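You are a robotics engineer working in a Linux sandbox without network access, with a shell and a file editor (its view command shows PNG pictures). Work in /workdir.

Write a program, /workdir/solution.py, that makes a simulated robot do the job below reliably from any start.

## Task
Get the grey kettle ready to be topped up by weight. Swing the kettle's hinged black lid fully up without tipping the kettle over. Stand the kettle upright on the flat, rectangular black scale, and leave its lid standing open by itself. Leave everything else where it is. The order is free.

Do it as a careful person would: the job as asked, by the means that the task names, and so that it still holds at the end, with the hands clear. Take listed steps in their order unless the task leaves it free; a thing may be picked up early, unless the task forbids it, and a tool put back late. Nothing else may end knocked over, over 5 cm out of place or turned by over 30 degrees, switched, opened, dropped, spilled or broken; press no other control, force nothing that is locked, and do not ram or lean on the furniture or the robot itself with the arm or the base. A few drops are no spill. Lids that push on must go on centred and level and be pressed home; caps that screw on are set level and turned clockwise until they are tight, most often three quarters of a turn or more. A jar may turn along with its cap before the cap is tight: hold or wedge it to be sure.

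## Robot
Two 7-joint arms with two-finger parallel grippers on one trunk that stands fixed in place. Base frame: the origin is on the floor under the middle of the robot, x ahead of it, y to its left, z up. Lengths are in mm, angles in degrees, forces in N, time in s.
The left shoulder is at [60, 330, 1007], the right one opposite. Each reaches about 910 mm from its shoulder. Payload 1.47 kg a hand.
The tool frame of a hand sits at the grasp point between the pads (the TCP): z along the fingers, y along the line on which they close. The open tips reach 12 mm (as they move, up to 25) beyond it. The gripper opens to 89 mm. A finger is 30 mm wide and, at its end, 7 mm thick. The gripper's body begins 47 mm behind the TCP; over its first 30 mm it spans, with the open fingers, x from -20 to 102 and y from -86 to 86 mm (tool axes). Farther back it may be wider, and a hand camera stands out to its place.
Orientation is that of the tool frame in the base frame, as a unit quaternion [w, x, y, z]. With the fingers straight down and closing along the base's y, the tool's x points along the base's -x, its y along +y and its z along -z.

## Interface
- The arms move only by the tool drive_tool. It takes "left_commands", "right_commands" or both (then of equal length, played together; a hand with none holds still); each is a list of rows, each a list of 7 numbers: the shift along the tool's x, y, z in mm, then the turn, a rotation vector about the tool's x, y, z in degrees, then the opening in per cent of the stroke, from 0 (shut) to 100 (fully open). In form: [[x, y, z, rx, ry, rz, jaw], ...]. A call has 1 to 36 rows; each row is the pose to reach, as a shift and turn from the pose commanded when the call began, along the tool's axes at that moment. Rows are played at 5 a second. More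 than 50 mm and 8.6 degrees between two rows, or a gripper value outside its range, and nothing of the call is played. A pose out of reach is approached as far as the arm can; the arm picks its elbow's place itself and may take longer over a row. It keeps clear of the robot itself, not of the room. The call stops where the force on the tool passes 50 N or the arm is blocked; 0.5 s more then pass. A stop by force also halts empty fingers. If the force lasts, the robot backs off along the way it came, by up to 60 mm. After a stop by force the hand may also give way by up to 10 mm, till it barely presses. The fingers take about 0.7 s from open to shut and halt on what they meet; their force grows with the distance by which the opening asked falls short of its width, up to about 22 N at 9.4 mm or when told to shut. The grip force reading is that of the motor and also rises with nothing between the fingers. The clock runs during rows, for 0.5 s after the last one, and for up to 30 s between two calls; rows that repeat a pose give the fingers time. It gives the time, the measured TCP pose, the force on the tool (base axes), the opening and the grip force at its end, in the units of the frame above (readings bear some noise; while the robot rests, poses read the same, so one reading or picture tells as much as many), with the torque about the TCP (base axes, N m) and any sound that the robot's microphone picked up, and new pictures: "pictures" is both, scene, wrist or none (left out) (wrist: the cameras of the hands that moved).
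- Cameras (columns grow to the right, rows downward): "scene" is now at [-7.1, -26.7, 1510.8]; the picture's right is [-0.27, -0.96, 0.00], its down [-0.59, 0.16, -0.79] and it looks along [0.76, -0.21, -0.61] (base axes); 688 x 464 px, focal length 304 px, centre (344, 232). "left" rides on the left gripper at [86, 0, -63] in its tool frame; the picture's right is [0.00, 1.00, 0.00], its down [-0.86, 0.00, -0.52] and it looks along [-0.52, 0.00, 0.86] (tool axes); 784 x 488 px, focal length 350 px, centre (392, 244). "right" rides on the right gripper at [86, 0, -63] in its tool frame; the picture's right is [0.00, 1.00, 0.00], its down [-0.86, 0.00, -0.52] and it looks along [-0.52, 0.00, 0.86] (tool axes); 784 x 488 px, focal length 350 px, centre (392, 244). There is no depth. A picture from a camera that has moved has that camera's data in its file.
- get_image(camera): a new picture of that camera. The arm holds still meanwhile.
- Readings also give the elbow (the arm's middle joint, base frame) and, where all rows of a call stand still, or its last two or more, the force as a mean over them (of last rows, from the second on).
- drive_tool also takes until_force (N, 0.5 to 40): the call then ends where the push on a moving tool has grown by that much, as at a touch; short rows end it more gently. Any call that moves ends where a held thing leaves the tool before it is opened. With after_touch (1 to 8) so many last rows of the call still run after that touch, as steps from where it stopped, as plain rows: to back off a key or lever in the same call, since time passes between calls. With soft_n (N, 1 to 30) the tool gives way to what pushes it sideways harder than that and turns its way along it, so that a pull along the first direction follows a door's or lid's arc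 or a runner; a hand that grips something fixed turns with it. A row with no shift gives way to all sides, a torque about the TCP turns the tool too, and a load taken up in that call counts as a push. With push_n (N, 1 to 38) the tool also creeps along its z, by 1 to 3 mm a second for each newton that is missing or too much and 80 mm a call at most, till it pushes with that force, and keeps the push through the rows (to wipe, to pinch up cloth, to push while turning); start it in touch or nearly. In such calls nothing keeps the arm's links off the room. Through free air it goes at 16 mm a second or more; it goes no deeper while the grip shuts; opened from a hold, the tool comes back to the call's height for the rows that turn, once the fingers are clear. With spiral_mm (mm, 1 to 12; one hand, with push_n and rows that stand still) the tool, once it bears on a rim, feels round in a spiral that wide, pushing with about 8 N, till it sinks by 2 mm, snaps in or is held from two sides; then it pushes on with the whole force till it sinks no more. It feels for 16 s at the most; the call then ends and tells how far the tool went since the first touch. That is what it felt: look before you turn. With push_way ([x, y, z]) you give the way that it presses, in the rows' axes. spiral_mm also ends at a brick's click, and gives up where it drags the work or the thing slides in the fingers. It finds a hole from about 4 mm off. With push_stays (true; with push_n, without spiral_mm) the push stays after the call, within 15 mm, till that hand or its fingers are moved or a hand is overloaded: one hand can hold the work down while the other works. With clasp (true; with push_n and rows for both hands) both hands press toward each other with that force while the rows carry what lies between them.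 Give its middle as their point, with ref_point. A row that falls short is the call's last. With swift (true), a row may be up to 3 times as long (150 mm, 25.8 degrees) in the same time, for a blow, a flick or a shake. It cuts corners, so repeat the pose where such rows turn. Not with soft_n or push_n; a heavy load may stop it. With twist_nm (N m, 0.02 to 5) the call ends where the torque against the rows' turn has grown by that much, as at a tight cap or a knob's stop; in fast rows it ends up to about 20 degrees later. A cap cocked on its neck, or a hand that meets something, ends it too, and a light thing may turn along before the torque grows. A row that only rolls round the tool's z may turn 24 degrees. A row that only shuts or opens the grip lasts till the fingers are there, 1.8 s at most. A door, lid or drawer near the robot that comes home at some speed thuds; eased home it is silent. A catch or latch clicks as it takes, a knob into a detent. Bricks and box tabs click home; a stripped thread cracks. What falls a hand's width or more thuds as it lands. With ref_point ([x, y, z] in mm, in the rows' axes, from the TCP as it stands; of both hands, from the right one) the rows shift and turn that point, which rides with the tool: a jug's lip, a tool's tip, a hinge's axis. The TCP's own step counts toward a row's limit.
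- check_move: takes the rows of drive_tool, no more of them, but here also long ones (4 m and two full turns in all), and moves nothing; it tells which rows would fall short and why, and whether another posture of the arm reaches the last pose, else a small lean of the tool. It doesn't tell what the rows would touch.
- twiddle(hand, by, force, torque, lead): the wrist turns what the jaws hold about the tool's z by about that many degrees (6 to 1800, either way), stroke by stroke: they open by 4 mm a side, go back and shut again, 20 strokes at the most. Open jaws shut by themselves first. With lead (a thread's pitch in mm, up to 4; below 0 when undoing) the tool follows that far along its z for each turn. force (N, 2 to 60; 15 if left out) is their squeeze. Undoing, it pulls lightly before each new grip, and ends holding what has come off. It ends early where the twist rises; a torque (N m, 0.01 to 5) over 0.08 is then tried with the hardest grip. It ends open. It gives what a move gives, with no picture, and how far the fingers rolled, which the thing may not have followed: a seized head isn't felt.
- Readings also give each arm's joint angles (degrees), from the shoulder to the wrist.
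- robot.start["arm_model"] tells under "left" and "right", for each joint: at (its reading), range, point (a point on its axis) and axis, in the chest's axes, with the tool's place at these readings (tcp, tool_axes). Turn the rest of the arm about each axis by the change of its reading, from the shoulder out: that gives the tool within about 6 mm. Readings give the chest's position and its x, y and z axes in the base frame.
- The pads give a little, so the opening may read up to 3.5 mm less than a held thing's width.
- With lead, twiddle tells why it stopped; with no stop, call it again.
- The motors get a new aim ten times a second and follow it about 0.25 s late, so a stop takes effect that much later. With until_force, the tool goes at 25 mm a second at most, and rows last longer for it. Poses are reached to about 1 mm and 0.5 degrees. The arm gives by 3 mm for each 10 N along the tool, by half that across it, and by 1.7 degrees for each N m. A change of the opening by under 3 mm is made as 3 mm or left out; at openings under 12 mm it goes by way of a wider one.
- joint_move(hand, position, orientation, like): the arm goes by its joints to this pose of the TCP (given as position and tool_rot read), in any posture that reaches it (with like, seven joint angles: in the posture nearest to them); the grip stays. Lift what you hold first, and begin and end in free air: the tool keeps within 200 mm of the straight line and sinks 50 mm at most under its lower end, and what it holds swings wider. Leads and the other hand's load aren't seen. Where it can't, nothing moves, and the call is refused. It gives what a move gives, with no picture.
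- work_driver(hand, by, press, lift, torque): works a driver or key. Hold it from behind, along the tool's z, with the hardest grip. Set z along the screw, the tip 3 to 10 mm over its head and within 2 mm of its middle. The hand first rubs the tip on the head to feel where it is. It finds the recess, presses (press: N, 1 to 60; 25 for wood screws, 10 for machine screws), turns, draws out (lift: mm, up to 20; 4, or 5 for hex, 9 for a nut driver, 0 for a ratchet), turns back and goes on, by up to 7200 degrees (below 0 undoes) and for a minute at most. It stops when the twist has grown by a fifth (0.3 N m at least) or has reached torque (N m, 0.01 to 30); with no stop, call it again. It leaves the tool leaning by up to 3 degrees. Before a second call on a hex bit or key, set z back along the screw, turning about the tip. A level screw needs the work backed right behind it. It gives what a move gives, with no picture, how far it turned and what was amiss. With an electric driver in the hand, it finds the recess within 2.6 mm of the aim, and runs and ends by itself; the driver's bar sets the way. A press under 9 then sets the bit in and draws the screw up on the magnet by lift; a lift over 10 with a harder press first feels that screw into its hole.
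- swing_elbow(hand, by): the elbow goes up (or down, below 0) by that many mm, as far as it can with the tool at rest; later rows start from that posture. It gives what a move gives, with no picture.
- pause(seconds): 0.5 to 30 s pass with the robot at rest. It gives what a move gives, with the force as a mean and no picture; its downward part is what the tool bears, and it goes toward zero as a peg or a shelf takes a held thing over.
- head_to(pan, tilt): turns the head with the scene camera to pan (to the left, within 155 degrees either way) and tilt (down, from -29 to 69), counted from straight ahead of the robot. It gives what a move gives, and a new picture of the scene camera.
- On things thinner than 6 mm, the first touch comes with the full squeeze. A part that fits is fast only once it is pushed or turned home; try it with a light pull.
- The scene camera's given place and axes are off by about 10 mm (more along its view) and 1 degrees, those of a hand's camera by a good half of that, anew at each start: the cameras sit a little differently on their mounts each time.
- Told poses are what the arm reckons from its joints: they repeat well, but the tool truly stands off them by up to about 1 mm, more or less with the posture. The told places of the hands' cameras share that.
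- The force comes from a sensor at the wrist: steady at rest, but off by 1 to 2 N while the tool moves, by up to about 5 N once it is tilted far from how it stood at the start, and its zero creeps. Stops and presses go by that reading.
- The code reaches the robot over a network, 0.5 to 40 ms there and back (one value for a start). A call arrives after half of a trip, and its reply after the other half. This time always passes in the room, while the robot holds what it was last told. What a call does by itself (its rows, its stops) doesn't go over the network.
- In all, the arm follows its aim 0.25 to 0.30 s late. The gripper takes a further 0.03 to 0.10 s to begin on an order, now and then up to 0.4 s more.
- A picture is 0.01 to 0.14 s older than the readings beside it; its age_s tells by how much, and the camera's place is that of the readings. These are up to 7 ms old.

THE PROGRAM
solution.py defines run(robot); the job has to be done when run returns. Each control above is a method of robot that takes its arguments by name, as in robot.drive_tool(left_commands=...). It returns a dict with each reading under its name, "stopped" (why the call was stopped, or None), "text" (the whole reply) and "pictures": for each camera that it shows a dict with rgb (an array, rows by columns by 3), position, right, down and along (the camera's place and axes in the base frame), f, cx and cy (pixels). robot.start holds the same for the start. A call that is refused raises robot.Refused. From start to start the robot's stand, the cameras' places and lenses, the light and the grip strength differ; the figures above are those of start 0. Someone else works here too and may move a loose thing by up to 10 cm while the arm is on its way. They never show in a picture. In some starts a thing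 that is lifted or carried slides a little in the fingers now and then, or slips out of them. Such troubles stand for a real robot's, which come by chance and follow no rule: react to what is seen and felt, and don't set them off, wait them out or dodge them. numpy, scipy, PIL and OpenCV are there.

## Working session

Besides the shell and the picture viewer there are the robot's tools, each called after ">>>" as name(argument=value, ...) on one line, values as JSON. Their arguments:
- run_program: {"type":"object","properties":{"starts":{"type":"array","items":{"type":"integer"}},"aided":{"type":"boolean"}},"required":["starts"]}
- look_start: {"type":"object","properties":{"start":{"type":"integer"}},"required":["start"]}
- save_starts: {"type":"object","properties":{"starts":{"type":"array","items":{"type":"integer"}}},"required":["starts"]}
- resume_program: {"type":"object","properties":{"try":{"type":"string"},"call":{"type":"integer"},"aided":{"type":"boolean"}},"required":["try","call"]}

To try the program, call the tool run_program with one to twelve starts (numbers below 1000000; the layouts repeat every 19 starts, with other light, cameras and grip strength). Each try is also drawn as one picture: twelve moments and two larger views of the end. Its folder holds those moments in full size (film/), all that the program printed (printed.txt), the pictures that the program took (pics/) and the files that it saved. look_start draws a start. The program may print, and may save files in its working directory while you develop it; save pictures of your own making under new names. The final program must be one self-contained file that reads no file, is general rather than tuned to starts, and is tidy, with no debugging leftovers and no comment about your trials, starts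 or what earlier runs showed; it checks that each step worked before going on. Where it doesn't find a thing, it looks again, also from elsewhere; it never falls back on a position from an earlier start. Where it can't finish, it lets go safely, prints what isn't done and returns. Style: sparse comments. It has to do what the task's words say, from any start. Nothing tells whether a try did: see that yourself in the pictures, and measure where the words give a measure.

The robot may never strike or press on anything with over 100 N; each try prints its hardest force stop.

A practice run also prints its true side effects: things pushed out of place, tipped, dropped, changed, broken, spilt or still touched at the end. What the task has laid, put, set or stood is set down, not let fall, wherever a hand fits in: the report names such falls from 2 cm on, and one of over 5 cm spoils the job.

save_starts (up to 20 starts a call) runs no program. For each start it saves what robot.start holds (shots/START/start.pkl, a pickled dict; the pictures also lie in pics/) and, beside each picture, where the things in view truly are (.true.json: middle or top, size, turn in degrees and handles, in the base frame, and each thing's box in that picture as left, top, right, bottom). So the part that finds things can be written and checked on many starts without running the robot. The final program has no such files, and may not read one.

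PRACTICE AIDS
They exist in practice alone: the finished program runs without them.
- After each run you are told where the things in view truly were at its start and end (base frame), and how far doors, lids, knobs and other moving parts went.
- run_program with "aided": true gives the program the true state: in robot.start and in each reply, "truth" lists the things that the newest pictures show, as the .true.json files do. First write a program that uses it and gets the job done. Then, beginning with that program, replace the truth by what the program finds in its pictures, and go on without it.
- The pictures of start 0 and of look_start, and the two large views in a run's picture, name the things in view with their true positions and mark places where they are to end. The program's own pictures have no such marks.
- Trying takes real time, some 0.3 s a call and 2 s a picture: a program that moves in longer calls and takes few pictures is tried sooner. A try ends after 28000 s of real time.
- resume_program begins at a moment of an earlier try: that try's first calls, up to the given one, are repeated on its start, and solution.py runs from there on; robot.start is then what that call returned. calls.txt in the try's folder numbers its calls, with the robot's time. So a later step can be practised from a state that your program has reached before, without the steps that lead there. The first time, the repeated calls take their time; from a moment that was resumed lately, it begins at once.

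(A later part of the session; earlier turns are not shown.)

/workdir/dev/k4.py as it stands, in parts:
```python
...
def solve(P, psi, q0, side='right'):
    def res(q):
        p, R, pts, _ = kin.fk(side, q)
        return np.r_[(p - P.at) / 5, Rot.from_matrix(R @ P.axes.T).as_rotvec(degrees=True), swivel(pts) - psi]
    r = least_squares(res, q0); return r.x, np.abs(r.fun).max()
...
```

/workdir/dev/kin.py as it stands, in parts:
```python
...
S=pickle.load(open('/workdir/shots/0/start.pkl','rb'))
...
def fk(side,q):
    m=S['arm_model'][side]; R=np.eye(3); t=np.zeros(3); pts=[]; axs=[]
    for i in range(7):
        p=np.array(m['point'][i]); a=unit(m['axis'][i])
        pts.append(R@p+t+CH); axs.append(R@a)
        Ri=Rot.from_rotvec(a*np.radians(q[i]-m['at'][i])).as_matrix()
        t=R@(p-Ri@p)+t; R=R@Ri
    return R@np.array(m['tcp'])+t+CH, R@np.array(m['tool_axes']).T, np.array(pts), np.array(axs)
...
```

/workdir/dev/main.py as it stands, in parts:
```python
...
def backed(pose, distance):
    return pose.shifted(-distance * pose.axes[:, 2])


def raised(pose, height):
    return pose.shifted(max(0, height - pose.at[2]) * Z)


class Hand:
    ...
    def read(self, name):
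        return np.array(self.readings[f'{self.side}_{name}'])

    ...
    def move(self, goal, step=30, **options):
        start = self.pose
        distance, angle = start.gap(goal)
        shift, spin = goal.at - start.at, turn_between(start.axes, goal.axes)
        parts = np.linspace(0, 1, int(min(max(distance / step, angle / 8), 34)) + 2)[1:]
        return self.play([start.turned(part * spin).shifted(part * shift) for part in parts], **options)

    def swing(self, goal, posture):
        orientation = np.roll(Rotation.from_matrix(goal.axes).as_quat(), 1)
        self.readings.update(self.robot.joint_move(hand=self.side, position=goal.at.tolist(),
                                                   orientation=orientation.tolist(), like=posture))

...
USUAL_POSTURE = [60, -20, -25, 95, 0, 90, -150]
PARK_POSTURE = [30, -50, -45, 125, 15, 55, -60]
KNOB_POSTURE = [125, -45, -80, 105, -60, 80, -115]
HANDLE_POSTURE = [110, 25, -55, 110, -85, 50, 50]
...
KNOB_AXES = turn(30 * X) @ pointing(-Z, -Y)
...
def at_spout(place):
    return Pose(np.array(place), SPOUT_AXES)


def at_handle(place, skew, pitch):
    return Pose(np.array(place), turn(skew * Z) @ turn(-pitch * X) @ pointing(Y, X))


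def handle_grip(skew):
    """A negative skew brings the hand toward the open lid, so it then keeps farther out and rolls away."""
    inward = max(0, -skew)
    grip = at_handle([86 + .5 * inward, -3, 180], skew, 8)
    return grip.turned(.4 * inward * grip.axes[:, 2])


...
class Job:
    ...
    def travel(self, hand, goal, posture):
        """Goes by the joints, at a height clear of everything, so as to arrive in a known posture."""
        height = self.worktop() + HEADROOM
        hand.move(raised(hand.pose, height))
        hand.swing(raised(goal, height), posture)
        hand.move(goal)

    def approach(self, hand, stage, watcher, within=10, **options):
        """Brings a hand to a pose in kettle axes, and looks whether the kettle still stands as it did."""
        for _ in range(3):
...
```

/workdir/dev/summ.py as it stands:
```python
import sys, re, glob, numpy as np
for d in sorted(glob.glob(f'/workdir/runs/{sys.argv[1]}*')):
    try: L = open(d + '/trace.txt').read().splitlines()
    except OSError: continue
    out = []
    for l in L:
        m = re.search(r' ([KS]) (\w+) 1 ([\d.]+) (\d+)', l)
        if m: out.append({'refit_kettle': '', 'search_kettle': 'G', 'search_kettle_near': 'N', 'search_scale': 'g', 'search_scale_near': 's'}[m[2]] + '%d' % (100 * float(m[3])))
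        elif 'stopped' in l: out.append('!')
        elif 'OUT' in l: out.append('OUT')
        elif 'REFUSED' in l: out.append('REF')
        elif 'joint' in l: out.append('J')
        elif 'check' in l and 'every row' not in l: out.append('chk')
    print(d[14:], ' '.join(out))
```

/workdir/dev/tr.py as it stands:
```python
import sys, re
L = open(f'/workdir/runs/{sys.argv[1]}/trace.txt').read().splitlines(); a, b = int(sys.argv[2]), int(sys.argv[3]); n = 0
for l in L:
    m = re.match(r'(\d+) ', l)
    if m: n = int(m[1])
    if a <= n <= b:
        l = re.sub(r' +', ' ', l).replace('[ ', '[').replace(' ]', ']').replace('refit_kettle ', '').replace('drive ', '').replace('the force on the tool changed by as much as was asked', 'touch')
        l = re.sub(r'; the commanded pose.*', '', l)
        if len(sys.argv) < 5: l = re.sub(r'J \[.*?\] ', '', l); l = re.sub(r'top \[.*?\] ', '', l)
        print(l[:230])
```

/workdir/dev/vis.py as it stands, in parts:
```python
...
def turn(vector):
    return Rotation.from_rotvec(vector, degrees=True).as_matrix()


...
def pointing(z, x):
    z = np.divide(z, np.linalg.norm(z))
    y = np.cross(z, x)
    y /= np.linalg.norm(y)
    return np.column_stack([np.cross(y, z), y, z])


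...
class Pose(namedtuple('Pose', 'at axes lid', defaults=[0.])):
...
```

```bash
cd /workdir/dev; python summ.py 024; python tr.py 024_start55 38 80 j | cut -c1-200; cat kin.py
```

```text
024_start54 G28 G91 g100 g92 J J 97 92 92 91 ! 92 85 J N85 N92 s100 s93 J J 89 87 87 79 82 s100 82 s100 79 s99 72 s99 76 s97 74 s100 74 ! N95 N96 s99 s79
024_start55 G32 G94 g100 g99 J J 99 94 30 J N44 N81 s97 s94 J J 99 91 91 90 ! 91 82 J N90 N91 s100 s96 J REF N74 N92 s23 s100 J J 86 86 86 82 82 s100 85 s100 79 s99 77 s100 77 s99 76 s100 74 ! N95 N96 s99 s68
024_start56 G94 G91 g100 g98 J J 96 95 95 92 ! 96 81 J N84 N90 s100 s100 J J 90 91 94 N91 N89 s73 s95 J J 88 88 86 82 79 s100 75 s97 74 s99 70 s99 72 s97 70 s100 73 ! N94 N96 s98 s84
024_start57 G40 G94 g100 g94 J J 97 95 96 95 ! 95 81 J N84 N92 s93 s96 J J 86 88 84 80 71 s100 71 s100 74 s100 68 s100 70 s97 68 s100 68 ! N95 N92 s100 s75
024_start58 G90 G89 g100 g88 J J 97 92 91 91 ! 94 77 J N78 N89 s60 s88 J J 89 90 87 82 82 s100 68 ! N87 N87 s84 s95 J J 97 89 89 87 ! 88 69 J N82 N90 s100 s89 J J 82 89 82 80 75 s100 75 s100 69 s99 61 s99 56 s96 57 s98 57 ! N86 N97 s100 s77
024_start59 G90 G95 g100 g99 J J 97 92 92 91 ! 93 79 J N83 N91 s100 s93 J J 87 88 86 87 70 s100 73 s100 73 s100 67 s100 67 s97 66 s100 63 ! N92 N96 s98 s79
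024_start60 G93 G94 g100 g94 J J 98 91 93 91 ! 94 82 J N84 N92 s67 s93 J J 86 89 81 87 80 s100 78 s100 80 s100 82 s99 80 s96 74 s100 77 ! N92 N96 s99 s79
024_start61 G89 G91 g100 g100 J J 97 94 93 91 ! 93 84 J N85 N90 s87 s78 J J 88 90 87 78 74 s99 76 s100 71 s99 77 s99 75 s99 64 s100 61 ! N96 N96 s94 s79
024_start62 G41 G93 g99 g91 J J 95 91 91 91 ! 94 77 J N82 N91 s100 s98 J J 90 93 94 87 87 s100 77 s100 80 s100 80 s100 79 s99 72 s100 70 ! N95 N99 s97 s98
024_start63 G35 G96 g100 g97 J J 99 94 94 92 ! 93 78 J N86 N90 s100 s87 J J 87 89 87 84 75 s100 75 s100 71 s100 67 s99 64 s99 68 s100 66 ! N94 N94 s98 s81
024_start64 G93 G92 g100 g97 J J 97 92 94 92 ! 94 79 J N82 N90 s100 s98 J J 90 92 91 86 73 s100 75 s100 68 s100 71 s100 72 s99 75 s100 71 ! N95 N98 s99 s100
024_start65 G89 G94 g100 g100 J J 98 93 92 91 ! 94 85 J N83 N90 s100 s92 J J 86 90 87 84 74 s100 84 ! s100 84 s100 86 s100 84 s100 87 s100 85 s100 79 ! N95 N97 s98 s70
39 pause [-0.6 1. 0.2]
40 left t 50.2 [524.6 -28.6 985.7] J [130 -72 -95 137 -10 -11 -158] F [-0.4 0.7 1.1] w 0.0 stopped in row 8 (left hand): touch
41 left t 51.8 [524.5 -28.4 985.4] J [130 -73 -95 137 -11 -12 -159] F [-1.6 2.6 15.6] w 0.0 
42 pause [-1.7 2.7 15.8]
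 K 1 0.91 196 [524. -108.9 772.2] tilt 0.1 lid 0.2 err [0.8 -0.3 -0.8] top [0.5 -0.4 -0.8] [0. -0.1 0.1] low 772 true tilt 0 low 773 lid -0.0 0.4
44 right t 56.9 [520.7 -96.6 1014.] J [108 -24 -67 124 -55 53 -108] F [-0.1 -0.8 -0.2] w 48.8 
 K 1 0.82 231 [523.9 -108.1 772.5] tilt 0.3 lid 0.3 err [0.6 0.5 -0.5] top [-0.3 -0.1 -0.5] [0.2 -0.3 0.2] low 772 true tilt 0 low 773 lid -0.0 0.5
46 right t 58.9 [520.4 -96.3 1013.4] J [108 -24 -68 124 -55 53 -108] F [-2.4 0.1 -0.1] w 24.0 
47 right t 64.5 [513.4 -201.2 1051.7] J [84 -88 -90 150 -67 5 -117] F [2.7 0.3 1.6] w 24.0 
48 right t 65.9 [513.2 -201.6 1050.9] J [84 -88 -90 150 -66 6 -117] F [0.6 -0.4 -1.1] w 48.8 
49 right t 67.2 [485.6 -242.8 1056.4] J [73 -99 -86 154 -60 19 -125] F [0.3 -0.3 -1.2] w 48.8 
50 left t 68.2 [524.3 -27.4 991.8] J [129 -70 -94 137 -9 -10 -156] F [-0.3 0.8 0.3] w 0.0 
51 left t 69.6 [507.1 22.4 1023.5] J [116 -70 -87 143 -11 -4 -154] F [-0.3 1. 0.] w 0.0 
52 left t 71.2 [471.2 99.9 1094.9] J [94 -75 -73 149 -14 12 -144] F [-1. 0.8 0.3] w 0.0 
53 right t 73.4 [485.5 -242.3 1250.9] J [85 -88 -55 138 -45 30 -110] F [0.5 -0.4 -1.1] w 88.8 
54 joint right t 75.7 [373.9 -407.7 1252.] J [8 -52 -33 126 28 72 -67] F [0.4 -0.4 -1.1] w 88.8 
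55 right t 76.7 [373.5 -408.3 1222.] J [8 -54 -34 132 28 70 -70] F [0.4 -0.5 -0.8] w 88.8 
 K search_kettle_near 1 0.9 205 [527. -112. 773.] tilt 0.3 lid 82.0 err [4. -0.4 -0.] top [3.2 0. -0.] [-0.1 -0.2 0.5] low 773 true tilt 0 low 773 lid 81.9 1.0
 K search_kettle_near 1 0.91 115 [522. -107.9 765.6] tilt 0.9 lid 82.0 err [-1. 3.7 -7.4] top [2. 4.8 -7.4] [-0.3 0.9 0.7] low 764 true tilt 0 low 773 lid 81.9 1.0
 S search_scale_near 1 1.0 61 [599.9 108.5 771.1] tilt 0.0 lid 0.0 err [3.9 0.4 -1.9] true [614.0, 108.0] 0.1
 S search_scale_near 1 0.96 47 [596.6 106. 770.7] tilt 0.0 lid 0.0 err [0.6 -2.3 -2.3] true [614.0, 108.0] 0.1
58 right t 80.1 [373.6 -408.8 1251.2] J [9 -52 -33 127 29 72 -67] F [0.3 -0.5 -1.] w 88.8 
59 joint right t 80.9 [376.5 -411.8 1251.3] J [9 -52 -34 126 29 72 -68] F [0.2 -0.4 -0.9] w 88.8 
60 right t 81.9 [377.2 -411.5 1223.2] J [8 -53 -34 131 28 70 -70] F [0.2 -0.4 -0.9] w 88.8 
61 left t 83.9 [471.2 100.1 1251.3] J [96 -67 -55 132 -9 24 -130] F [-0.5 0.9 -0.1] w 53.2 
62 REFUSED joint_move it found no way there; nothing moved
 mount left [0.1 -3.1 -5.2] [-0. 0.2 0.1] 1.0 100
 K search_kettle_near 1 0.74 102 [525.8 -110.8 771.8] tilt 0.4 lid 82.0 err [2.8 0.7 -1.2] top [3.7 -0.2 -1.2] [0.3 0.3 1.] low 771 true tilt 0 low 773 lid 81.9 1.1
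 K search_kettle_near 1 0.92 112 [522.9 -106.8 766.3] tilt 0.8 lid 82.0 err [-0.1 4.8 -6.7] top [2.6 5.8 -6.7] [-0.3 0.8 0.5] low 765 true tilt 0 low 773 lid 81.9 1.0
 S search_scale_near 1 0.23 7 [598.9 109.1 771.1] tilt 0.0 lid 0.0 err [2.9 1.1 -1.9] true [614.0, 108.0] 0.2
 S search_scale_near 1 1.0 47 [597.3 109.2 770.7] tilt 0.0 lid 0.0 err [1.3 0.8 -2.3] true [614.0, 108.0] 0.1
65 right t 87.5 [377.4 -412.2 1250.7] J [9 -51 -34 126 28 72 -68] F [0.5 -0.7 -1.2] w 88.8 
66 joint right t 88.3 [373.4 -407. 1251.4] J [9 -52 -33 127 28 72 -67] F [0.4 -0.5 -1.1] w 88.8 
67 right t 89.5 [372.7 -406.5 1215.7] J [7 -55 -34 133 28 69 -70] F [0.4 -0.5 -0.7] w 88.8 
68 left t 90.5 [471.5 100. 1252.3] J [96 -67 -55 132 -9 24 -130] F [-0.1 0.9 -0.2] w 53.2 
69 joint left t 93.7 [352.9 -124.5 1251.8] J [126 -13 -42 101 -68 75 -7] F [0.1 0.5 0.1] w 53.2 
70 left t 95.3 [353.1 -125. 1155.] J [124 -13 -44 115 -73 68 5] F [-0.1 0.7 0.3] w 53.2 
 K 1 0.86 231 [524.2 -106.6 772.6] tilt 0.5 lid 81.8 err [1.2 4.9 -0.4] top [1.2 3.3 -0.4] [0.5 -0. 0.6] low 772 true tilt 0 low 773 lid 81.9 0.3
72 check every row is in reach
73 left t 97.3 [346.1 -160. 1062.9] J [121 3 -44 120 -82 60 26] F [-0.4 0.6 0.1] w 53.2 
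 K 1 0.86 265 [523.5 -108.2 773.4] tilt 0.3 lid 82.0 err [0.4 3.4 0.4] top [-0.1 2.6 0.4] [0.2 -0.2 0.5] low 773 true tilt 0 low 773 lid 81.9 0.3
75 left t 99.2 [378.4 -186.5 982.8] J [117 28 -45 115 -86 56 46] F [-0.6 0.4 0.2] w 53.2 
 K 1 0.86 303 [522.6 -109.2 773.3] tilt 0.1 lid 82.0 err [-0.4 2.4 0.3] top [-0.1 2.1 0.3] [0.1 0.1 0.8] low 773 true tilt 0 low 773 lid 81.9 0.3
77 left t 103.8 [455.6 -197.1 953.2] J [106 42 -44 101 -77 52 42] F [0.1 0.1 0.3] w 53.2 
 K 1 0.82 305 [522.8 -109.8 772.9] tilt 0.2 lid 82.0 err [-0.2 1.7 -0.1] top [-0.5 1.2 -0.1] [0.1 -0.1 0.8] low 773 true tilt 0 low 773 lid 81.9 0.4
79 pause [-0.1 0.1 0.3]
80 left t 108.5 [514.8 -196.2 952.5] J [98 46 -44 95 -78 47 41] F [-0.5 0.1 0.] w 53.2 
 K 1 0.82 230 [522.3 -110.6 772.9] tilt 0.2 lid 81.7 err [-0.7 0.9 -0.1] top [-0.5 0.2 -0.1] [0.2 0. 0.7] low 773 true tilt 0 low 773 lid 81.9 0.7
import pickle, numpy as np
from scipy.spatial.transform import Rotation as Rot
from scipy.optimize import least_squares
from lib0 import *
S=pickle.load(open('/workdir/shots/0/start.pkl','rb'))
CH=np.array([0,0,1007.])
def fk(side,q):
    m=S['arm_model'][side]; R=np.eye(3); t=np.zeros(3); pts=[]; axs=[]
    for i in range(7):
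        p=np.array(m['point'][i]); a=unit(m['axis'][i])
        pts.append(R@p+t+CH); axs.append(R@a)
        Ri=Rot.from_rotvec(a*np.radians(q[i]-m['at'][i])).as_matrix()
        t=R@(p-Ri@p)+t; R=R@Ri
    return R@np.array(m['tcp'])+t+CH, R@np.array(m['tool_axes']).T, np.array(pts), np.array(axs)
def ik(side,p,R,q0=None,it=80):
    m=S['arm_model'][side]; q=np.array(m['at'] if q0 is None else q0,float); rg=np.array(m['range'])
    for k in range(it):
        pp,RR,pts,axs=fk(side,q)
        e=np.r_[(p-pp)/300,Rot.from_matrix(R@RR.T).as_rotvec()]
        if np.abs(e).max()<1e-4: break
        J=np.vstack([np.cross(axs,pp-pts).T/300,axs.T])
        d=J.T@np.linalg.solve(J@J.T+2e-3*np.eye(6),e); d*=min(1,.2/np.abs(d).max())
        q=np.clip(q+np.degrees(d),rg[:,0],rg[:,1])
    return q,np.linalg.norm(e[:3])*300,np.degrees(np.linalg.norm(e[3:]))
if __name__=='__main__':
    p,R,pts,ax=fk('right',[74.0, -65.8, -28.5, 139.1, -47.2, 73.1, -159.5]); print(p,quat(R),pts)
    for i in range(6): print(np.linalg.norm(pts[i+1]-pts[i]))
    best=max((np.linalg.norm(fk('right',[0,0,0,a,0,0,0])[2][4]-[60,-330,1007]),a) for a in range(0,60)); print(best)
```

```bash
cd /workdir/dev; export OMP_NUM_THREADS=1 OPENBLAS_NUM_THREADS=1; grep -B1 -h REFUSED ../runs/01[5-9]*/trace.txt ../runs/02*/trace.txt | cut -c1-140 | grep -v '^--'; python - <<'EOF'
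import kin, numpy as np, re, glob
print(kin.S['arm_model']['left']['range'])
def path(side,a,b):
    P=np.array([kin.fk(side,q)[0] for q in np.linspace(a,b,21)])
    u=P[-1]-P[0]; t=((P-P[0])@u/max(u@u,1)).clip(0,1); d=np.linalg.norm(P-P[0]-t[:,None]*u,axis=1)
    return round(d.max()), round(min(P[0,2],P[-1,2])-P[:,2].min())
out=[]
for f in sorted(glob.glob('../runs/02[2-4]*/trace.txt')):
    last={}
    for l in open(f):
        m=re.match(r'(\d+) (drive|joint) (\w+) t ([\d.]+) \[(.*?)\] J \[(.*?)\]',l)
        if not m: continue
        q=np.array(m[6].split(),float)
        if m[2]=='joint' and m[3] in last and abs(q-last[m[3]]).max()>20: out.append((m[3],*path(m[3],last[m[3]],q),f[8:19],m[1],last[m[3]].astype(int).tolist(),q.astype(int).tolist()))
        last[m[3]]=q
for o in sorted(out,key=lambda o:-o[1])[:8]: print(o)
for o in sorted(out,key=lambda o:-o[2])[:12]: print(o)
print([o for o in out if o[3]=='024_start55'])
EOF
```

```text
65 drive left t 98.3 [ 474.    21.8 1252.8] J [ 171   34 -140  121   -4   30  -60] F [0.8 0.  0.4] w 52.8   
66 REFUSED joint_move it found no way there; nothing moved
111 drive left t 174.0 [ 500.9   61.5 1252.8] J [ 150  -20 -124   66 -149  -65   32] F [0.1 0.4 0.2] w 0.0   
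112 REFUSED joint_move it found no way there; nothing moved
114 drive right t 176.4 [ 384.4 -314.5 1252.4] J [  4 -54 -18 134  37  64 -62] F [ 0.4 -0.2  0.5] w 48.8   
115 REFUSED joint_move it found no way there; nothing moved
153 drive left t 233.6 [ 502.5   29.  1253.3] J [  -4   18   22   64 -135  -68   27] F [0.2 0.3 0.3] w 0.0   
154 REFUSED joint_move it found no way there; nothing moved
156 drive right t 235.8 [ 448.5 -411.8 1253.7] J [ -6 -31 -25 118  46  76 -80] F [ 0.4 -0.4  0.8] w 48.8   
157 REFUSED joint_move it found no way there; nothing moved
195 drive left t 291.7 [ 500.2   28.  1251.9] J [  -5   17   25   64 -136  -67   28] F [0.2 0.3 0.6] w 0.0   
196 REFUSED joint_move it found no way there; nothing moved
198 drive right t 293.8 [ 448.  -412.9 1253.3] J [  1 -33 -29 118  43  73 -78] F [0.4 0.  1. ] w 48.8   
199 REFUSED joint_move it found no way there; nothing moved
237 drive left t 348.8 [ 502.    28.3 1252.6] J [  -5   17   24   65 -135  -66   27] F [0.2 0.2 0.5] w 0.0   
238 REFUSED joint_move it found no way there; nothing moved
240 drive right t 351.7 [ 447.1 -413.2 1253. ] J [  4 -35 -31 119  41  71 -77] F [ 0.2 -0.3  1.3] w 48.8   
241 REFUSED joint_move it found no way there; nothing moved
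279 drive left t 407.8 [ 501.3   27.9 1252.7] J [  -6   17   25   64 -137  -66   28] F [0.2 0.2 0.4] w 0.0   
280 REFUSED joint_move it found no way there; nothing moved
282 drive right t 409.9 [ 449.4 -412.3 1252.7] J [  0 -33 -28 118  43  73 -78] F [-0.1  0.2  1.1] w 48.8   
283 REFUSED joint_move it found no way there; nothing moved
321 drive left t 463.8 [ 502.2   29.3 1252.8] J [  -8   17   28   65 -137  -66   28] F [0.1 0.3 0.9] w 0.0   
322 REFUSED joint_move it found no way there; nothing moved
324 drive right t 466.2 [ 446.9 -412.2 1253. ] J [ -8 -32 -24 118  47  76 -81] F [0.2 0.2 1. ] w 48.8   
325 REFUSED joint_move it found no way there; nothing moved
363 drive left t 518.8 [ 499.3   26.  1252.8] J [   5   15   10   66 -130  -68   25] F [0.1 0.  0.9] w 0.0   
364 REFUSED joint_move it found no way there; nothing moved
366 drive right t 521.7 [ 448.4 -413.4 1253. ] J [-11 -30 -22 118  48  78 -82] F [0.1 0.  0.6] w 48.8   
367 REFUSED joint_move it found no way there; nothing moved
405 drive left t 577.8 [ 498.8   25.3 1252.7] J [   5   15   10   66 -130  -68   26] F [0.3 0.  0.9] w 0.0   
406 REFUSED joint_move it found no way there; nothing moved
408 drive right t 580.4 [ 445.3 -414.5 1253.4] J [-12 -30 -22 118  49  78 -82] F [ 0.  -0.1  1.2] w 48.8   
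409 REFUSED joint_move it found no way there; nothing moved
56 drive left t 85.0 [ 530.3 -151.3 1227.5] J [  65   48  -80   26 -119  -64   90] F [-1.2  0.2  0.7] w 0.0  OUT 
57 REFUSED joint_move it found no way there; nothing moved
71 drive right t 102.0 [ 499.9 -319.7 1248.8] J [ 35 -41 -36 124  25  48 -58] F [-0.5  0.1  0.4] w 48.8   
72 REFUSED joint_move it found no way there; nothing moved
87 drive left t 113.7 [ 452.5 -185.2 1251. ] J [ 69  21   2  64 -60  81 -10] F [ 0.1  0.4 -0.1] w 53.2   
88 REFUSED joint_move it found no way there; nothing moved
100 drive left t 130.8 [ 329.8  169.8 1251.2] J [  58  -22  -18   88   -7  112 -141] F [0.1 0.1 0. ] w 52.9   
101 REFUSED joint_move it found no way there; nothing moved
133 drive left t 178.8 [ 449.7  240.2 1251. ] J [  50   -5  -34   73   -3  111 -164] F [-0.3  0.5  0.1] w 52.9   
134 REFUSED joint_move it found no way there; nothing moved
140 drive left t 184.9 [ 450.   240.3 1252.4] J [  50   -5  -34   73   -3  111 -165] F [-0.2  0.4  0.2] w 52.9   
141 REFUSED joint_move it found no way there; nothing moved
153 drive left t 200.7 [ 330.   170.2 1251.1] J [  56  -22  -16   89   -6  112 -142] F [0.  0.6 0.3] w 52.9   
154 REFUSED joint_move it found no way there; nothing moved
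6 drive left t 9.1 [ 285.6  144.2 1275.3] J [  47  -21   -5   84   -2  117 -138] F [-0.3  0.2  0.1] w 52.8   
7 REFUSED joint_move it found no way there; nothing moved
179 drive left t 188.5 [ 449.5  239.9 1251.4] J [  52   -5  -35   73   -3  111 -164] F [-0.5 -0.4  0.6] w 52.8   
180 REFUSED joint_move it found no way there; nothing moved
157 drive right t 209.7 [ 456.9 -407.1 1251.4] J [ 29 -46 -42 121  23  61 -63] F [-0.5 -0.9 -0.1] w 48.8   
158 REFUSED joint_move it found no way there; nothing moved
416 drive right t 522.8 [ 456.5 -389.2 1251.8] J [ 28 -47 -39 123  22  58 -62] F [-0.6 -0.7  0.3] w 48.8   
417 REFUSED joint_move it found no way there; nothing moved
61 drive left t 83.9 [ 471.2  100.1 1251.3] J [  96  -67  -55  132   -9   24 -130] F [-0.5  0.9 -0.1] w 53.2   
62 REFUSED joint_move it found no way there; nothing moved
[[-175.0, 175.0], [-116.0, 118.0], [-175.0, 175.0], [-3.0, 181.0], [-175.0, 175.0], [-95.0, 178.0], [-175.0, 175.0]]
('left', 161, 0, '024_start57', '41', [118, -63, -69, 108, -13, 30, -136], [66, 1, -7, 94, -53, 49, -23])
('right', 140, 0, '022_start47', '116', [131, -83, -64, 82, -27, 54, -143], [33, -39, -36, 123, 27, 50, -59])
('left', 127, 0, '024_start59', '41', [111, -59, -65, 118, -8, 22, -134], [64, 1, 2, 93, -56, 55, -18])
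('left', 89, 0, '024_start57', '4', [38, 1, 2, 67, 0, 112, -140], [104, -30, -75, 105, 48, 41, -175])
('left', 85, 0, '022_start48', '4', [45, -16, -2, 81, -1, 116, -138], [73, -34, -48, 122, 55, 32, -175])
('left', 83, 72, '022_start47', '87', [110, -26, -39, 111, -74, 70, -12], [48, -34, -24, 131, 68, 20, -175])
('left', 82, 0, '022_start52', '41', [102, -59, -61, 123, -6, 21, -134], [70, -1, -6, 95, -57, 59, -16])
('left', 81, 71, '024_start58', '79', [112, -25, -37, 112, -72, 67, -14], [48, -37, -22, 134, 66, 24, -174])
('left', 83, 72, '022_start47', '87', [110, -26, -39, 111, -74, 70, -12], [48, -34, -24, 131, 68, 20, -175])
('left', 81, 71, '024_start58', '79', [112, -25, -37, 112, -72, 67, -14], [48, -37, -22, 134, 66, 24, -174])
('left', 55, 52, '022_start47', '124', [77, -49, -47, 138, 3, 5, -128], [114, -14, -51, 102, -68, 61, -14])
('right', 61, 51, '022_start53', '23', [125, -22, -72, 82, -45, 86, -129], [27, -41, -45, 116, 27, 65, -69])
('right', 59, 49, '024_start55', '20', [120, -22, -66, 85, -44, 85, -130], [24, -45, -40, 121, 26, 63, -66])
('left', 52, 48, '024_start55', '69', [96, -67, -55, 132, -9, 24, -130], [126, -13, -42, 101, -68, 75, -7])
('left', 51, 48, '024_start58', '116', [80, -53, -46, 140, -2, 8, -124], [114, -21, -42, 108, -71, 63, -15])
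('right', 49, 46, '024_start55', '28', [24, -45, -40, 121, 25, 63, -66], [102, -30, -35, 98, -45, 95, -116])
('right', 49, 45, '022_start53', '31', [27, -41, -45, 116, 27, 65, -69], [100, -31, -39, 98, -47, 94, -117])
('right', 38, 37, '022_start50', '28', [38, -42, -38, 124, 22, 47, -55], [116, -26, -54, 90, -47, 89, -125])
('left', 38, 35, '022_start49', '41', [102, -63, -61, 124, -8, 24, -133], [124, -10, -52, 99, -66, 64, -13])
('left', 33, 33, '022_start47', '41', [91, -67, -59, 124, -9, 31, -134], [111, -21, -40, 108, -72, 68, -12])
[('left', 77, 0, '024_start55', '4', [33, -3, 4, 72, 0, 111, -143], [79, -33, -52, 120, 54, 35, -176]), ('right', 17, 5, '024_start55', '7', [76, -29, -30, 90, -15, 115, -137], [109, -29, -49, 93, -47, 89, -126]), ('right', 59, 49, '024_start55', '20', [120, -22, -66, 85, -44, 85, -130], [24, -45, -40, 121, 26, 63, -66]), ('left', 12, 0, '024_start55', '25', [102, -58, -61, 124, -3, 22, -136], [68, -41, -42, 129, 51, 38, -172]), ('right', 49, 46, '024_start55', '28', [24, -45, -40, 121, 25, 63, -66], [102, -30, -35, 98, -45, 95, -116]), ('right', 43, 8, '024_start55', '54', [85, -88, -55, 138, -45, 30, -110], [8, -52, -33, 126, 28, 72, -67]), ('left', 52, 48, '024_start55', '69', [96, -67, -55, 132, -9, 24, -130], [126, -13, -42, 101, -68, 75, -7])]
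```

```bash
cd /workdir; cat > dev/e10.py <<'EOF'

def run(robot):
    job = Job(robot); left, right = job.left, job.right
    rng = np.random.default_rng(int(abs(left.read('position')[0]) * 10))
    H = 1253; stat = {}
    def go(name, hand, goal, posture):
        for extra in (0, 120, None):
            if extra is None: break
            try: hand.swing(raised(goal, H + extra), posture); hand.move(raised(goal, H)); break
            except robot.Refused as e: pass
        stat.setdefault(name, []).append(extra)
        if extra != 0: print(name, K.at.round(), round(yaw), extra, hand.read('joint angles').round())
    home = Pose(np.zeros(3), turn(rng.uniform(-97, -86) * Z))
    for i in range(14):
        yaw = rng.uniform(-108, -65)
        a, r = rng.uniform(0, 7), rng.uniform(70, 110)
        K = Pose(np.array([rng.uniform(576, 651) + r * np.cos(a), rng.uniform(-151, -14) + r * np.sin(a), 773]), turn(yaw * Z))
        go('spout', left, K @ at_spout([-200, -70, 330]), USUAL_POSTURE)
        go('knob', right, K @ Pose(np.array([10, -110, 380]), KNOB_AXES), KNOB_POSTURE)
        go('park', right, Pose(K.at + [-150, -300, 450], pointing([1, 1, -.8], Z)), PARK_POSTURE)
        try: left.swing(left.pose, [96, -67, -55, 132, -9, 24, -130])
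        except robot.Refused: pass
        go('handle', left, home._replace(at=K.at) @ at_handle([20, -170, 390], -10, 30), HANDLE_POSTURE)
        left.move(raised(K @ at_handle([20, -170, 390], -10, 30), H))
    print(stat)
EOF
cat dev/vis.py dev/main.py dev/e10.py > solution.py
```

```text
(no output)
```

>>> run_program(starts=[0,1,2,3,4,8], aided=true)

```text
start 0: the program ran to its end; ended at 271 s after 141 calls; force stops 0; side effects: none; picture: runs/025_start0/film.png
truly, at the start (base frame, mm): kettle lid middle [639.0, -139.0, 972.0], turned to -0.0 degrees (shut 0.0, open 82.0); kettle middle [636.0, -167.0, 871.0], turned -95.0 degrees; kitchen scale pan top [675.0, 82.0, 791.0], turned -95.0 degrees
truly, at the end (base frame, mm): kettle lid middle [639.0, -139.0, 972.0], turned to -0.0 degrees (shut 0.0, open 82.0); kettle middle [636.0, -167.0, 871.0], turned -95.0 degrees; kitchen scale pan top [675.0, 82.0, 791.0], turned -95.0 degrees
truly, parts that move: kettle lid turns from 0 (shut) to 82 (open) degrees: -0 at the start, -0 to -0 on the way, -0 at the end
park [641. -34. 773.] -90 120 [ 10. -34. -23. 122.  43.  59. -71.]
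{'spout': [0, 0, 0, 0, 0, 0, 0, 0, 0, 0, 0, 0, 0, 0], 'knob': [0, 0, 0, 0, 0, 0, 0, 0, 0, 0, 0, 0, 0, 0], 'park': [0, 0, 0, 120, 0, 0, 0, 0, 0, 0, 0, 0, 0, 0], 'handle': [0, 0, 0, 0, 0, 0, 0, 0, 0, 0, 0, 0, 0, 0]}

start 1: the program ran to its end; ended at 266 s after 140 calls; force stops 0; side effects: none; picture: runs/025_start1/film.png
truly, at the start (base frame, mm): kettle lid middle [576.0, -69.0, 972.0], turned to -0.0 degrees (shut 0.0, open 82.0); kettle middle [574.0, -97.0, 871.0], turned -94.0 degrees; kitchen scale pan top [609.0, 153.0, 791.0], turned -94.0 degrees; kitchen scale tare button middle [502.0, 105.0, 792.0], slid to -0.0 (shut 0.0, open 2.0)
truly, at the end (base frame, mm): kettle lid middle [576.0, -69.0, 972.0], turned to -0.0 degrees (shut 0.0, open 82.0); kettle middle [574.0, -97.0, 871.0], turned -94.0 degrees; kitchen scale pan top [609.0, 153.0, 791.0], turned -94.0 degrees
truly, parts that move: kettle lid turns from 0 (shut) to 82 (open) degrees: -0 at the start, -0 to -0 on the way, -0 at the end; kitchen scale tare button slides from 0 (shut) to 2 (open) mm: -0 at the start, -0 to -0 on the way, -0 at the end
{'spout': [0, 0, 0, 0, 0, 0, 0, 0, 0, 0, 0, 0, 0, 0], 'knob': [0, 0, 0, 0, 0, 0, 0, 0, 0, 0, 0, 0, 0, 0], 'park': [0, 0, 0, 0, 0, 0, 0, 0, 0, 0, 0, 0, 0, 0], 'handle': [0, 0, 0, 0, 0, 0, 0, 0, 0, 0, 0, 0, 0, 0]}

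start 2: the program ran to its end; ended at 270 s after 140 calls; force stops 0; side effects: none; picture: runs/025_start2/film.png
truly, at the start (base frame, mm): kettle lid middle [603.0, -151.0, 972.0], turned to -0.0 degrees (shut 0.0, open 82.0); kettle middle [601.0, -179.0, 871.0], turned -93.0 degrees; kitchen scale pan top [634.0, 71.0, 791.0], turned -93.0 degrees
truly, at the end (base frame, mm): kettle lid middle [603.0, -151.0, 972.0], turned to -0.0 degrees (shut 0.0, open 82.0); kettle middle [601.0, -179.0, 871.0], turned -93.0 degrees; kitchen scale pan top [634.0, 71.0, 791.0], turned -93.0 degrees
truly, parts that move: kettle lid turns from 0 (shut) to 82 (open) degrees: -0 at the start, -0 to -0 on the way, -0 at the end
{'spout': [0, 0, 0, 0, 0, 0, 0, 0, 0, 0, 0, 0, 0, 0], 'knob': [0, 0, 0, 0, 0, 0, 0, 0, 0, 0, 0, 0, 0, 0], 'park': [0, 0, 0, 0, 0, 0, 0, 0, 0, 0, 0, 0, 0, 0], 'handle': [0, 0, 0, 0, 0, 0, 0, 0, 0, 0, 0, 0, 0, 0]}

start 3: the program ran to its end; ended at 270 s after 140 calls; force stops 0; side effects: none; picture: runs/025_start3/film.png
truly, at the start (base frame, mm): kettle lid middle [588.0, -126.0, 972.0], turned to -0.0 degrees (shut 0.0, open 82.0); kettle middle [585.0, -154.0, 871.0], turned -96.0 degrees; kitchen scale pan top [629.0, 94.0, 791.0], turned -96.0 degrees; kitchen scale tare button middle [520.0, 50.0, 792.0], slid to -0.0 (shut 0.0, open 2.0)
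truly, at the end (base frame, mm): kettle lid middle [588.0, -126.0, 972.0], turned to -0.0 degrees (shut 0.0, open 82.0); kettle middle [585.0, -154.0, 871.0], turned -96.0 degrees; kitchen scale pan top [629.0, 94.0, 791.0], turned -96.0 degrees; tea box middle [793.0, -567.0, 1419.0], turned -89.0 degrees; tea tin middle [777.0, -711.0, 1436.0], turned -92.0 degrees; mug middle [463.0, -452.0, 820.0], turned -131.0 degrees
truly, parts that move: kettle lid turns from 0 (shut) to 82 (open) degrees: -0 at the start, -0 to -0 on the way, -0 at the end; kitchen scale tare button slides from 0 (shut) to 2 (open) mm: -0 at the start, -0 to -0 on the way, -0 at the end
{'spout': [0, 0, 0, 0, 0, 0, 0, 0, 0, 0, 0, 0, 0, 0], 'knob': [0, 0, 0, 0, 0, 0, 0, 0, 0, 0, 0, 0, 0, 0], 'park': [0, 0, 0, 0, 0, 0, 0, 0, 0, 0, 0, 0, 0, 0], 'handle': [0, 0, 0, 0, 0, 0, 0, 0, 0, 0, 0, 0, 0, 0]}

start 4: the program ran to its end; ended at 265 s after 140 calls; force stops 0; side effects: none; picture: runs/025_start4/film.png
truly, at the start (base frame, mm): kettle lid middle [644.0, -88.0, 972.0], turned to -0.0 degrees (shut 0.0, open 82.0); kettle middle [644.0, -116.0, 871.0], turned -90.0 degrees; kitchen scale pan top [661.0, 135.0, 791.0], turned -90.0 degrees
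truly, at the end (base frame, mm): kettle lid middle [644.0, -88.0, 972.0], turned to -0.0 degrees (shut 0.0, open 82.0); kettle middle [644.0, -116.0, 871.0], turned -90.0 degrees; kitchen scale pan top [661.0, 135.0, 791.0], turned -90.0 degrees
truly, parts that move: kettle lid turns from 0 (shut) to 82 (open) degrees: -0 at the start, -0 to -0 on the way, -0 at the end
{'spout': [0, 0, 0, 0, 0, 0, 0, 0, 0, 0, 0, 0, 0, 0], 'knob': [0, 0, 0, 0, 0, 0, 0, 0, 0, 0, 0, 0, 0, 0], 'park': [0, 0, 0, 0, 0, 0, 0, 0, 0, 0, 0, 0, 0, 0], 'handle': [0, 0, 0, 0, 0, 0, 0, 0, 0, 0, 0, 0, 0, 0]}

start 8: the program ran to its end; ended at 268 s after 141 calls; force stops 0; side effects: none; picture: runs/025_start8/film.png
truly, at the start (base frame, mm): kettle lid middle [651.0, -71.0, 972.0], turned to -0.0 degrees (shut 0.0, open 82.0); kettle middle [652.0, -99.0, 871.0], turned -88.0 degrees; kitchen scale pan top [661.0, 153.0, 791.0], turned -88.0 degrees
truly, at the end (base frame, mm): kettle lid middle [651.0, -71.0, 972.0], turned to -0.0 degrees (shut 0.0, open 82.0); kettle middle [652.0, -99.0, 871.0], turned -88.0 degrees; kitchen scale pan top [661.0, 153.0, 791.0], turned -88.0 degrees
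truly, parts that move: kettle lid turns from 0 (shut) to 82 (open) degrees: -0 at the start, -0 to -0 on the way, -0 at the end
handle [ 541. -125.  773.] -79 120 [118. -12. -40. 102. -66.  67. -11.]
{'spout': [0, 0, 0, 0, 0, 0, 0, 0, 0, 0, 0, 0, 0, 0], 'knob': [0, 0, 0, 0, 0, 0, 0, 0, 0, 0, 0, 0, 0, 0], 'park': [0, 0, 0, 0, 0, 0, 0, 0, 0, 0, 0, 0, 0, 0], 'handle': [0, 120, 0, 0, 0, 0, 0, 0, 0, 0, 0, 0, 0, 0]}
```

```bash
cd /workdir; export OMP_NUM_THREADS=1 OPENBLAS_NUM_THREADS=1; python - <<'EOF'
s = open('dev/main.py').read()
a = '''        hand.swing(raised(goal, height), posture)
'''
b = '''        try:
            hand.swing(raised(goal, height), posture)
        except self.robot.Refused:
            hand.swing(raised(goal, height + 120), posture)
'''
assert s.count(a) == 1
open('dev/main.py', 'w').write(s.replace(a, b))
EOF
cd dev; cat k4.py; cat > k6.py <<'EOF'
import numpy as np, kin, json, glob
G = {}; exec(open('vis.py').read() + open('main.py').read(), G); globals().update(G)
homes = [(639,-139,-95),(576,-69,-94),(603,-151,-93),(588,-126,-96),(644,-88,-90),(603,-96,-96),(609,-105,-90),(610,-96,-94),(651,-71,-88),(617,-14,-87),(613,-87,-87),(593,-106,-91),(651,-23,-86),(581,-59,-91),(608,-109,-89),(614,-140,-95),(582,-98,-97),(595,-115,-91),(602,-94,-93)]
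def ok(K, skew):
    g = K @ backed(handle_grip(skew), -8)
    q, e, a = kin.ik('left', g.at, g.axes, [80, 46, -44, 60, -78, 47, 41], 60); return e < 2 and a < 1
for dyaw in (0, 13, 25):
    res = []
    for x, y, yaw in homes:
        for a in range(-90, 31, 30):
            K = Pose(np.array([x + 100 * np.cos(np.radians(a)), y + 100 * np.sin(np.radians(a)), 773]), turn((yaw + dyaw) * Z))
            res.append(next((s for s in (5, -3, -10, -16) if ok(K, s)), None))
    print(dyaw, {s: res.count(s) for s in set(res)}, 'of', 19 * 12)
EOF
python k6.py
```

```text
import numpy as np, kin
from scipy.optimize import least_squares
from scipy.spatial.transform import Rotation as Rot
G = {}; exec(open('vis.py').read() + open('main.py').read(), G)
Pose, turn, Z, knob_grip = G['Pose'], G['turn'], G['Z'], G['knob_grip']
def swivel(pts):
    s, e, w = pts[1], pts[3], pts[5]; n = (w - s) / np.linalg.norm(w - s)
    up = Z - n * (n @ Z); up /= np.linalg.norm(up); out = np.cross(n, up)
    return np.degrees(np.arctan2((e - s) @ out, (e - s) @ up))
def solve(P, psi, q0, side='right'):
    def res(q):
        p, R, pts, _ = kin.fk(side, q)
        return np.r_[(p - P.at) / 5, Rot.from_matrix(R @ P.axes.T).as_rotvec(degrees=True), swivel(pts) - psi]
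    r = least_squares(res, q0); return r.x, np.abs(r.fun).max()
if __name__ == '__main__':
  for q in ([61,7,-34,112,-20,39,-132],[98,-74,-82,142,8,-6,-177],[32,-51,-43,128,18,55,-61],[69.1,-28.1,-26.2,95.1,-12.8,110.2,-138.8]):
    pts = kin.fk('right', q)[2]; print(q, round(swivel(pts)), pts[3].round())
  for at, yaw in (((604,-93),-90), ((650,-20),-86), ((520,-60),-100), ((700,-200),-80), ((700,40),-80)):
    K = Pose(np.array([*at, 773.]), turn(yaw * Z)); print('kettle', at, yaw)
    q0 = np.array([80,-40,-60,115,-30,50,-120.])
    for psi in (30, 50, 70, 90):
        q, e = solve(K @ knob_grip(30, 0), psi, q0); s = ''; 
        for lid in np.linspace(0, 82, 13):
            q, e = solve(K @ knob_grip(30, lid), psi, q)
            if lid in (0, 41, 82): s += f' {q.round().astype(int).tolist()}' + ('!' if e > .5 else '')
        print('  ', psi, s, kin.fk('right', q)[2][3].round())
0 {-16: 2, 5: 77, -3: 14, -10: 2} of 228
13 {None: 16, 5: 39, -16: 9, -10: 18, -3: 13} of 228
25 {None: 51, 5: 8, -16: 7, -10: 19, -3: 10} of 228
```

```bash
cd /workdir/dev; export OMP_NUM_THREADS=1 OPENBLAS_NUM_THREADS=1; cat > k7.py <<'EOF'
from k4 import *
globals().update(G)
print(kin.S['arm_model']['right']['range'])
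rng = np.random.default_rng(0)
for at, yaw in (((730,-170),-75), ((650,-70),-88), ((600,-100),-93), ((580,-60),-91)):
    K = Pose(np.array([*at, 773.]), turn(yaw * Z)); print('kettle', at, yaw)
    for name, P in (('entry', at_handle([20, -170, 390], -10, 30)), ('s2', at_handle([85, -140, 210], -3, 8)), ('grip', handle_grip(5))):
        for psi in (20, 50, 80, 110):
            seen = set()
            for k in range(14):
                q, e = solve(K @ P, psi, rng.uniform(-1, 1, 7) * [100, 60, 80, 30, 120, 80, 150] + [40, -40, -30, 110, 0, 30, 0])
                q = (q + 180) % 360 - 180; rg = np.array(kin.S['arm_model']['right']['range'])
                if e < .5 and (q > rg[:, 0]).all() and (q < rg[:, 1]).all(): seen.add(tuple(q.round().astype(int).tolist()))
            print('  ', name, psi, sorted(seen)[:4], kin.fk('right', np.array(sorted(seen)[0]))[2][3].round() if seen else '')
EOF
timeout 550 python k7.py
```

```text
[[-175.0, 175.0], [-116.0, 118.0], [-175.0, 175.0], [-3.0, 181.0], [-175.0, 175.0], [-95.0, 178.0], [-175.0, 175.0]]
kettle (730, -170) -75
   entry 20 [(-134, 29, 147, 134, -64, 19, 145), (46, -29, -33, 134, -64, 19, 145), (85, -20, -48, 114, 111, -40, -23)] [   9. -424. 1285.]
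   entry 50 [(-100, 48, 129, 131, -87, 44, 154), (80, -48, -51, 131, -87, 44, 154), (116, -42, -59, 115, 89, -64, -16)] [  66. -530. 1228.]
   entry 80 [(-80, 70, 128, 132, -101, 70, 152), (100, -70, -52, 132, -101, 70, 152), (133, -64, -55, 114, 72, -88, -21)] [ 147. -583. 1138.]
   entry 110 [(119, -93, -46, 134, -116, 96, 145)] [ 236. -569. 1028.]
   s2 20 [(-93, 19, 94, 140, 168, 38, -101), (-43, 29, 44, 147, -11, -66, 73), (87, -19, -86, 140, 168, 38, -101), (137, -29, -136, 147, -11, -66, 73)] [ 108. -424. 1285.]
   s2 50 [(-65, 52, 74, 148, -2, -63, 40), (115, -52, -106, 148, -2, -63, 40)] [ 207. -526. 1176.]
   s2 80 [(-69, 80, 89, 147, 9, -65, 6), (111, -80, -91, 147, 9, -65, 6)] [ 213. -581. 1057.]
   s2 110 [(89, -111, -91, 141, -164, 43, 147), (114, -108, -78, 145, 16, -70, -26)] [ 108. -604.  901.]
   grip 20 [(-25, 46, 28, 114, -25, -52, 82), (146, -31, -139, 110, 154, 33, -90), (155, -46, -152, 114, -25, -52, 82)] [ 291. -410. 1177.]
   grip 50 [(-56, 55, 69, 106, 163, 23, -127), (-46, 61, 60, 117, -15, -45, 47), (124, -55, -111, 106, 163, 23, -127), (134, -61, -120, 117, -15, -45, 47)] [ 241. -510. 1160.]
   grip 80 [(126, -83, -98, 118, 3, -43, 7)] [ 274. -535. 1035.]
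   grip 110 [(-53, 106, 102, 116, 20, -47, -33), (115, -111, -86, 107, -158, 27, 138), (127, -106, -78, 116, 20, -47, -33)] [ 272. -526.  937.]
kettle (650, -70) -88
   entry 20 [(152, -17, -83, 107, 101, -76, 8)] [ 155. -321. 1289.]
   entry 50 [] 
   entry 80 [] 
   entry 110 [(-17, 91, 137, 133, -136, 141, 163), (163, -91, -43, 133, -136, 141, 163)] [ 351. -382. 1040.]
   s2 20 [(-92, 24, 125, 157, -138, 64, -130), (88, -24, -55, 157, -138, 64, -130)] [ 100. -423. 1287.]
   s2 50 [(-73, 51, 105, 160, -147, 82, -149), (107, -51, -75, 160, -147, 82, -149)] [ 173. -525. 1202.]
   s2 80 [(-68, 80, 96, 162, -163, 94, -172), (112, -80, -84, 162, -163, 94, -172)] [ 216. -577. 1063.]
   s2 110 [] 
   grip 20 [(-40, 23, 61, 132, -162, 51, -120), (-4, 38, 32, 130, 18, -72, 66), (140, -23, -119, 132, -162, 51, -120)] [ 195. -383. 1267.]
   grip 50 [(-57, 51, 80, 134, -166, 59, -147), (123, -51, -100, 134, -166, 59, -147), (154, -58, -117, 128, 15, -79, 38)] [ 231. -498. 1184.]
   grip 80 [(-62, 81, 85, 135, -172, 65, -173), (-34, 83, 82, 127, 8, -84, 10), (118, -81, -95, 135, -172, 65, -173), (146, -83, -98, 127, 8, -84, 10)] [ 242. -562. 1048.]
   grip 110 [(-34, 108, 98, 126, 0, -85, -18), (146, -108, -82, 126, 0, -85, -18)] [ 322. -444.  923.]
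kettle (600, -100) -93
   entry 20 [(-35, 17, 110, 113, 103, -85, 16), (145, -17, -70, 113, 103, -85, 16)] [ 144. -329. 1292.]
   entry 50 [(-58, 51, 140, 132, -89, 105, -172), (122, -51, -40, 132, -89, 105, -172)] [ 196. -484. 1223.]
   entry 80 [(147, -70, -43, 133, -105, 131, -175)] [ 299. -443. 1143.]
   entry 110 [(171, -91, -39, 137, -139, 157, 166)] [ 355. -343. 1043.]
   s2 20 [(80, -31, -39, 166, -125, 73, -133)] [  72. -450. 1279.]
   s2 50 [(-75, 55, 115, 169, -137, 94, -149), (105, -55, -65, 169, -137, 94, -149)] [ 165. -537. 1193.]
   s2 80 [(113, -82, -81, 172, -159, 109, -170)] [ 221. -576. 1056.]
   s2 110 [(-67, 109, 82, 173, 171, 112, 164), (113, -109, -98, 173, 171, 112, 164)] [ 215. -562.  905.]
   grip 20 [(-64, 20, 85, 145, -156, 58, -122), (-6, 34, 36, 142, 24, -81, 68), (116, -20, -95, 145, -156, 58, -122), (174, -34, -144, 142, 24, -81, 68)] [ 153. -401. 1281.]
   grip 50 [(-29, 56, 65, 139, 19, -90, 41), (112, -50, -92, 147, -162, 68, -147), (151, -56, -115, 139, 19, -90, 41)] [ 306. -412. 1152.]
   grip 80 [(-70, 80, 87, 149, -172, 75, -172), (110, -80, -93, 149, -172, 75, -172)] [ 208. -584. 1055.]
   grip 110 [] 
kettle (580, -60) -91
   entry 20 [(-21, 17, 101, 110, 103, -87, 17), (95, -33, -24, 131, -74, 83, -173), (159, -17, -79, 110, 103, -87, 17)] [ 149. -309. 1290.]
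   entry 50 [(-49, 49, 138, 130, -89, 109, -169), (131, -49, -42, 130, -89, 109, -169)] [ 215. -454. 1229.]
   entry 80 [(-25, 69, 136, 131, -106, 135, -173), (155, -69, -44, 131, -106, 135, -173)] [ 311. -407. 1147.]
   entry 110 [(-2, 91, 139, 135, -144, 159, 165)] [ 355. -306. 1042.]
   s2 20 [(-89, 30, 139, 165, -121, 78, -133), (91, -30, -41, 165, -121, 78, -133)] [  96. -441. 1281.]
   s2 50 [(115, -54, -66, 168, -134, 100, -147)] [ 198. -513. 1196.]
   s2 80 [(123, -82, -80, 171, -157, 116, -168)] [ 261. -544. 1057.]
   s2 110 [(-56, 109, 83, 171, 169, 120, 164), (124, -109, -97, 171, 169, 120, 164)] [ 257. -529.  906.]
   grip 20 [(-59, 20, 87, 146, -152, 60, -123), (1, 35, 35, 141, 29, -83, 68), (121, -20, -93, 146, -152, 60, -123)] [ 158. -391. 1281.]
   grip 50 [(-63, 50, 89, 148, -159, 72, -147), (117, -50, -91, 148, -159, 72, -147), (157, -56, -115, 138, 21, -93, 42)] [ 209. -507. 1195.]
   grip 80 [(-64, 80, 87, 150, -171, 80, -171), (116, -80, -93, 150, -171, 80, -171)] [ 234. -567. 1055.]
   grip 110 [] 
```

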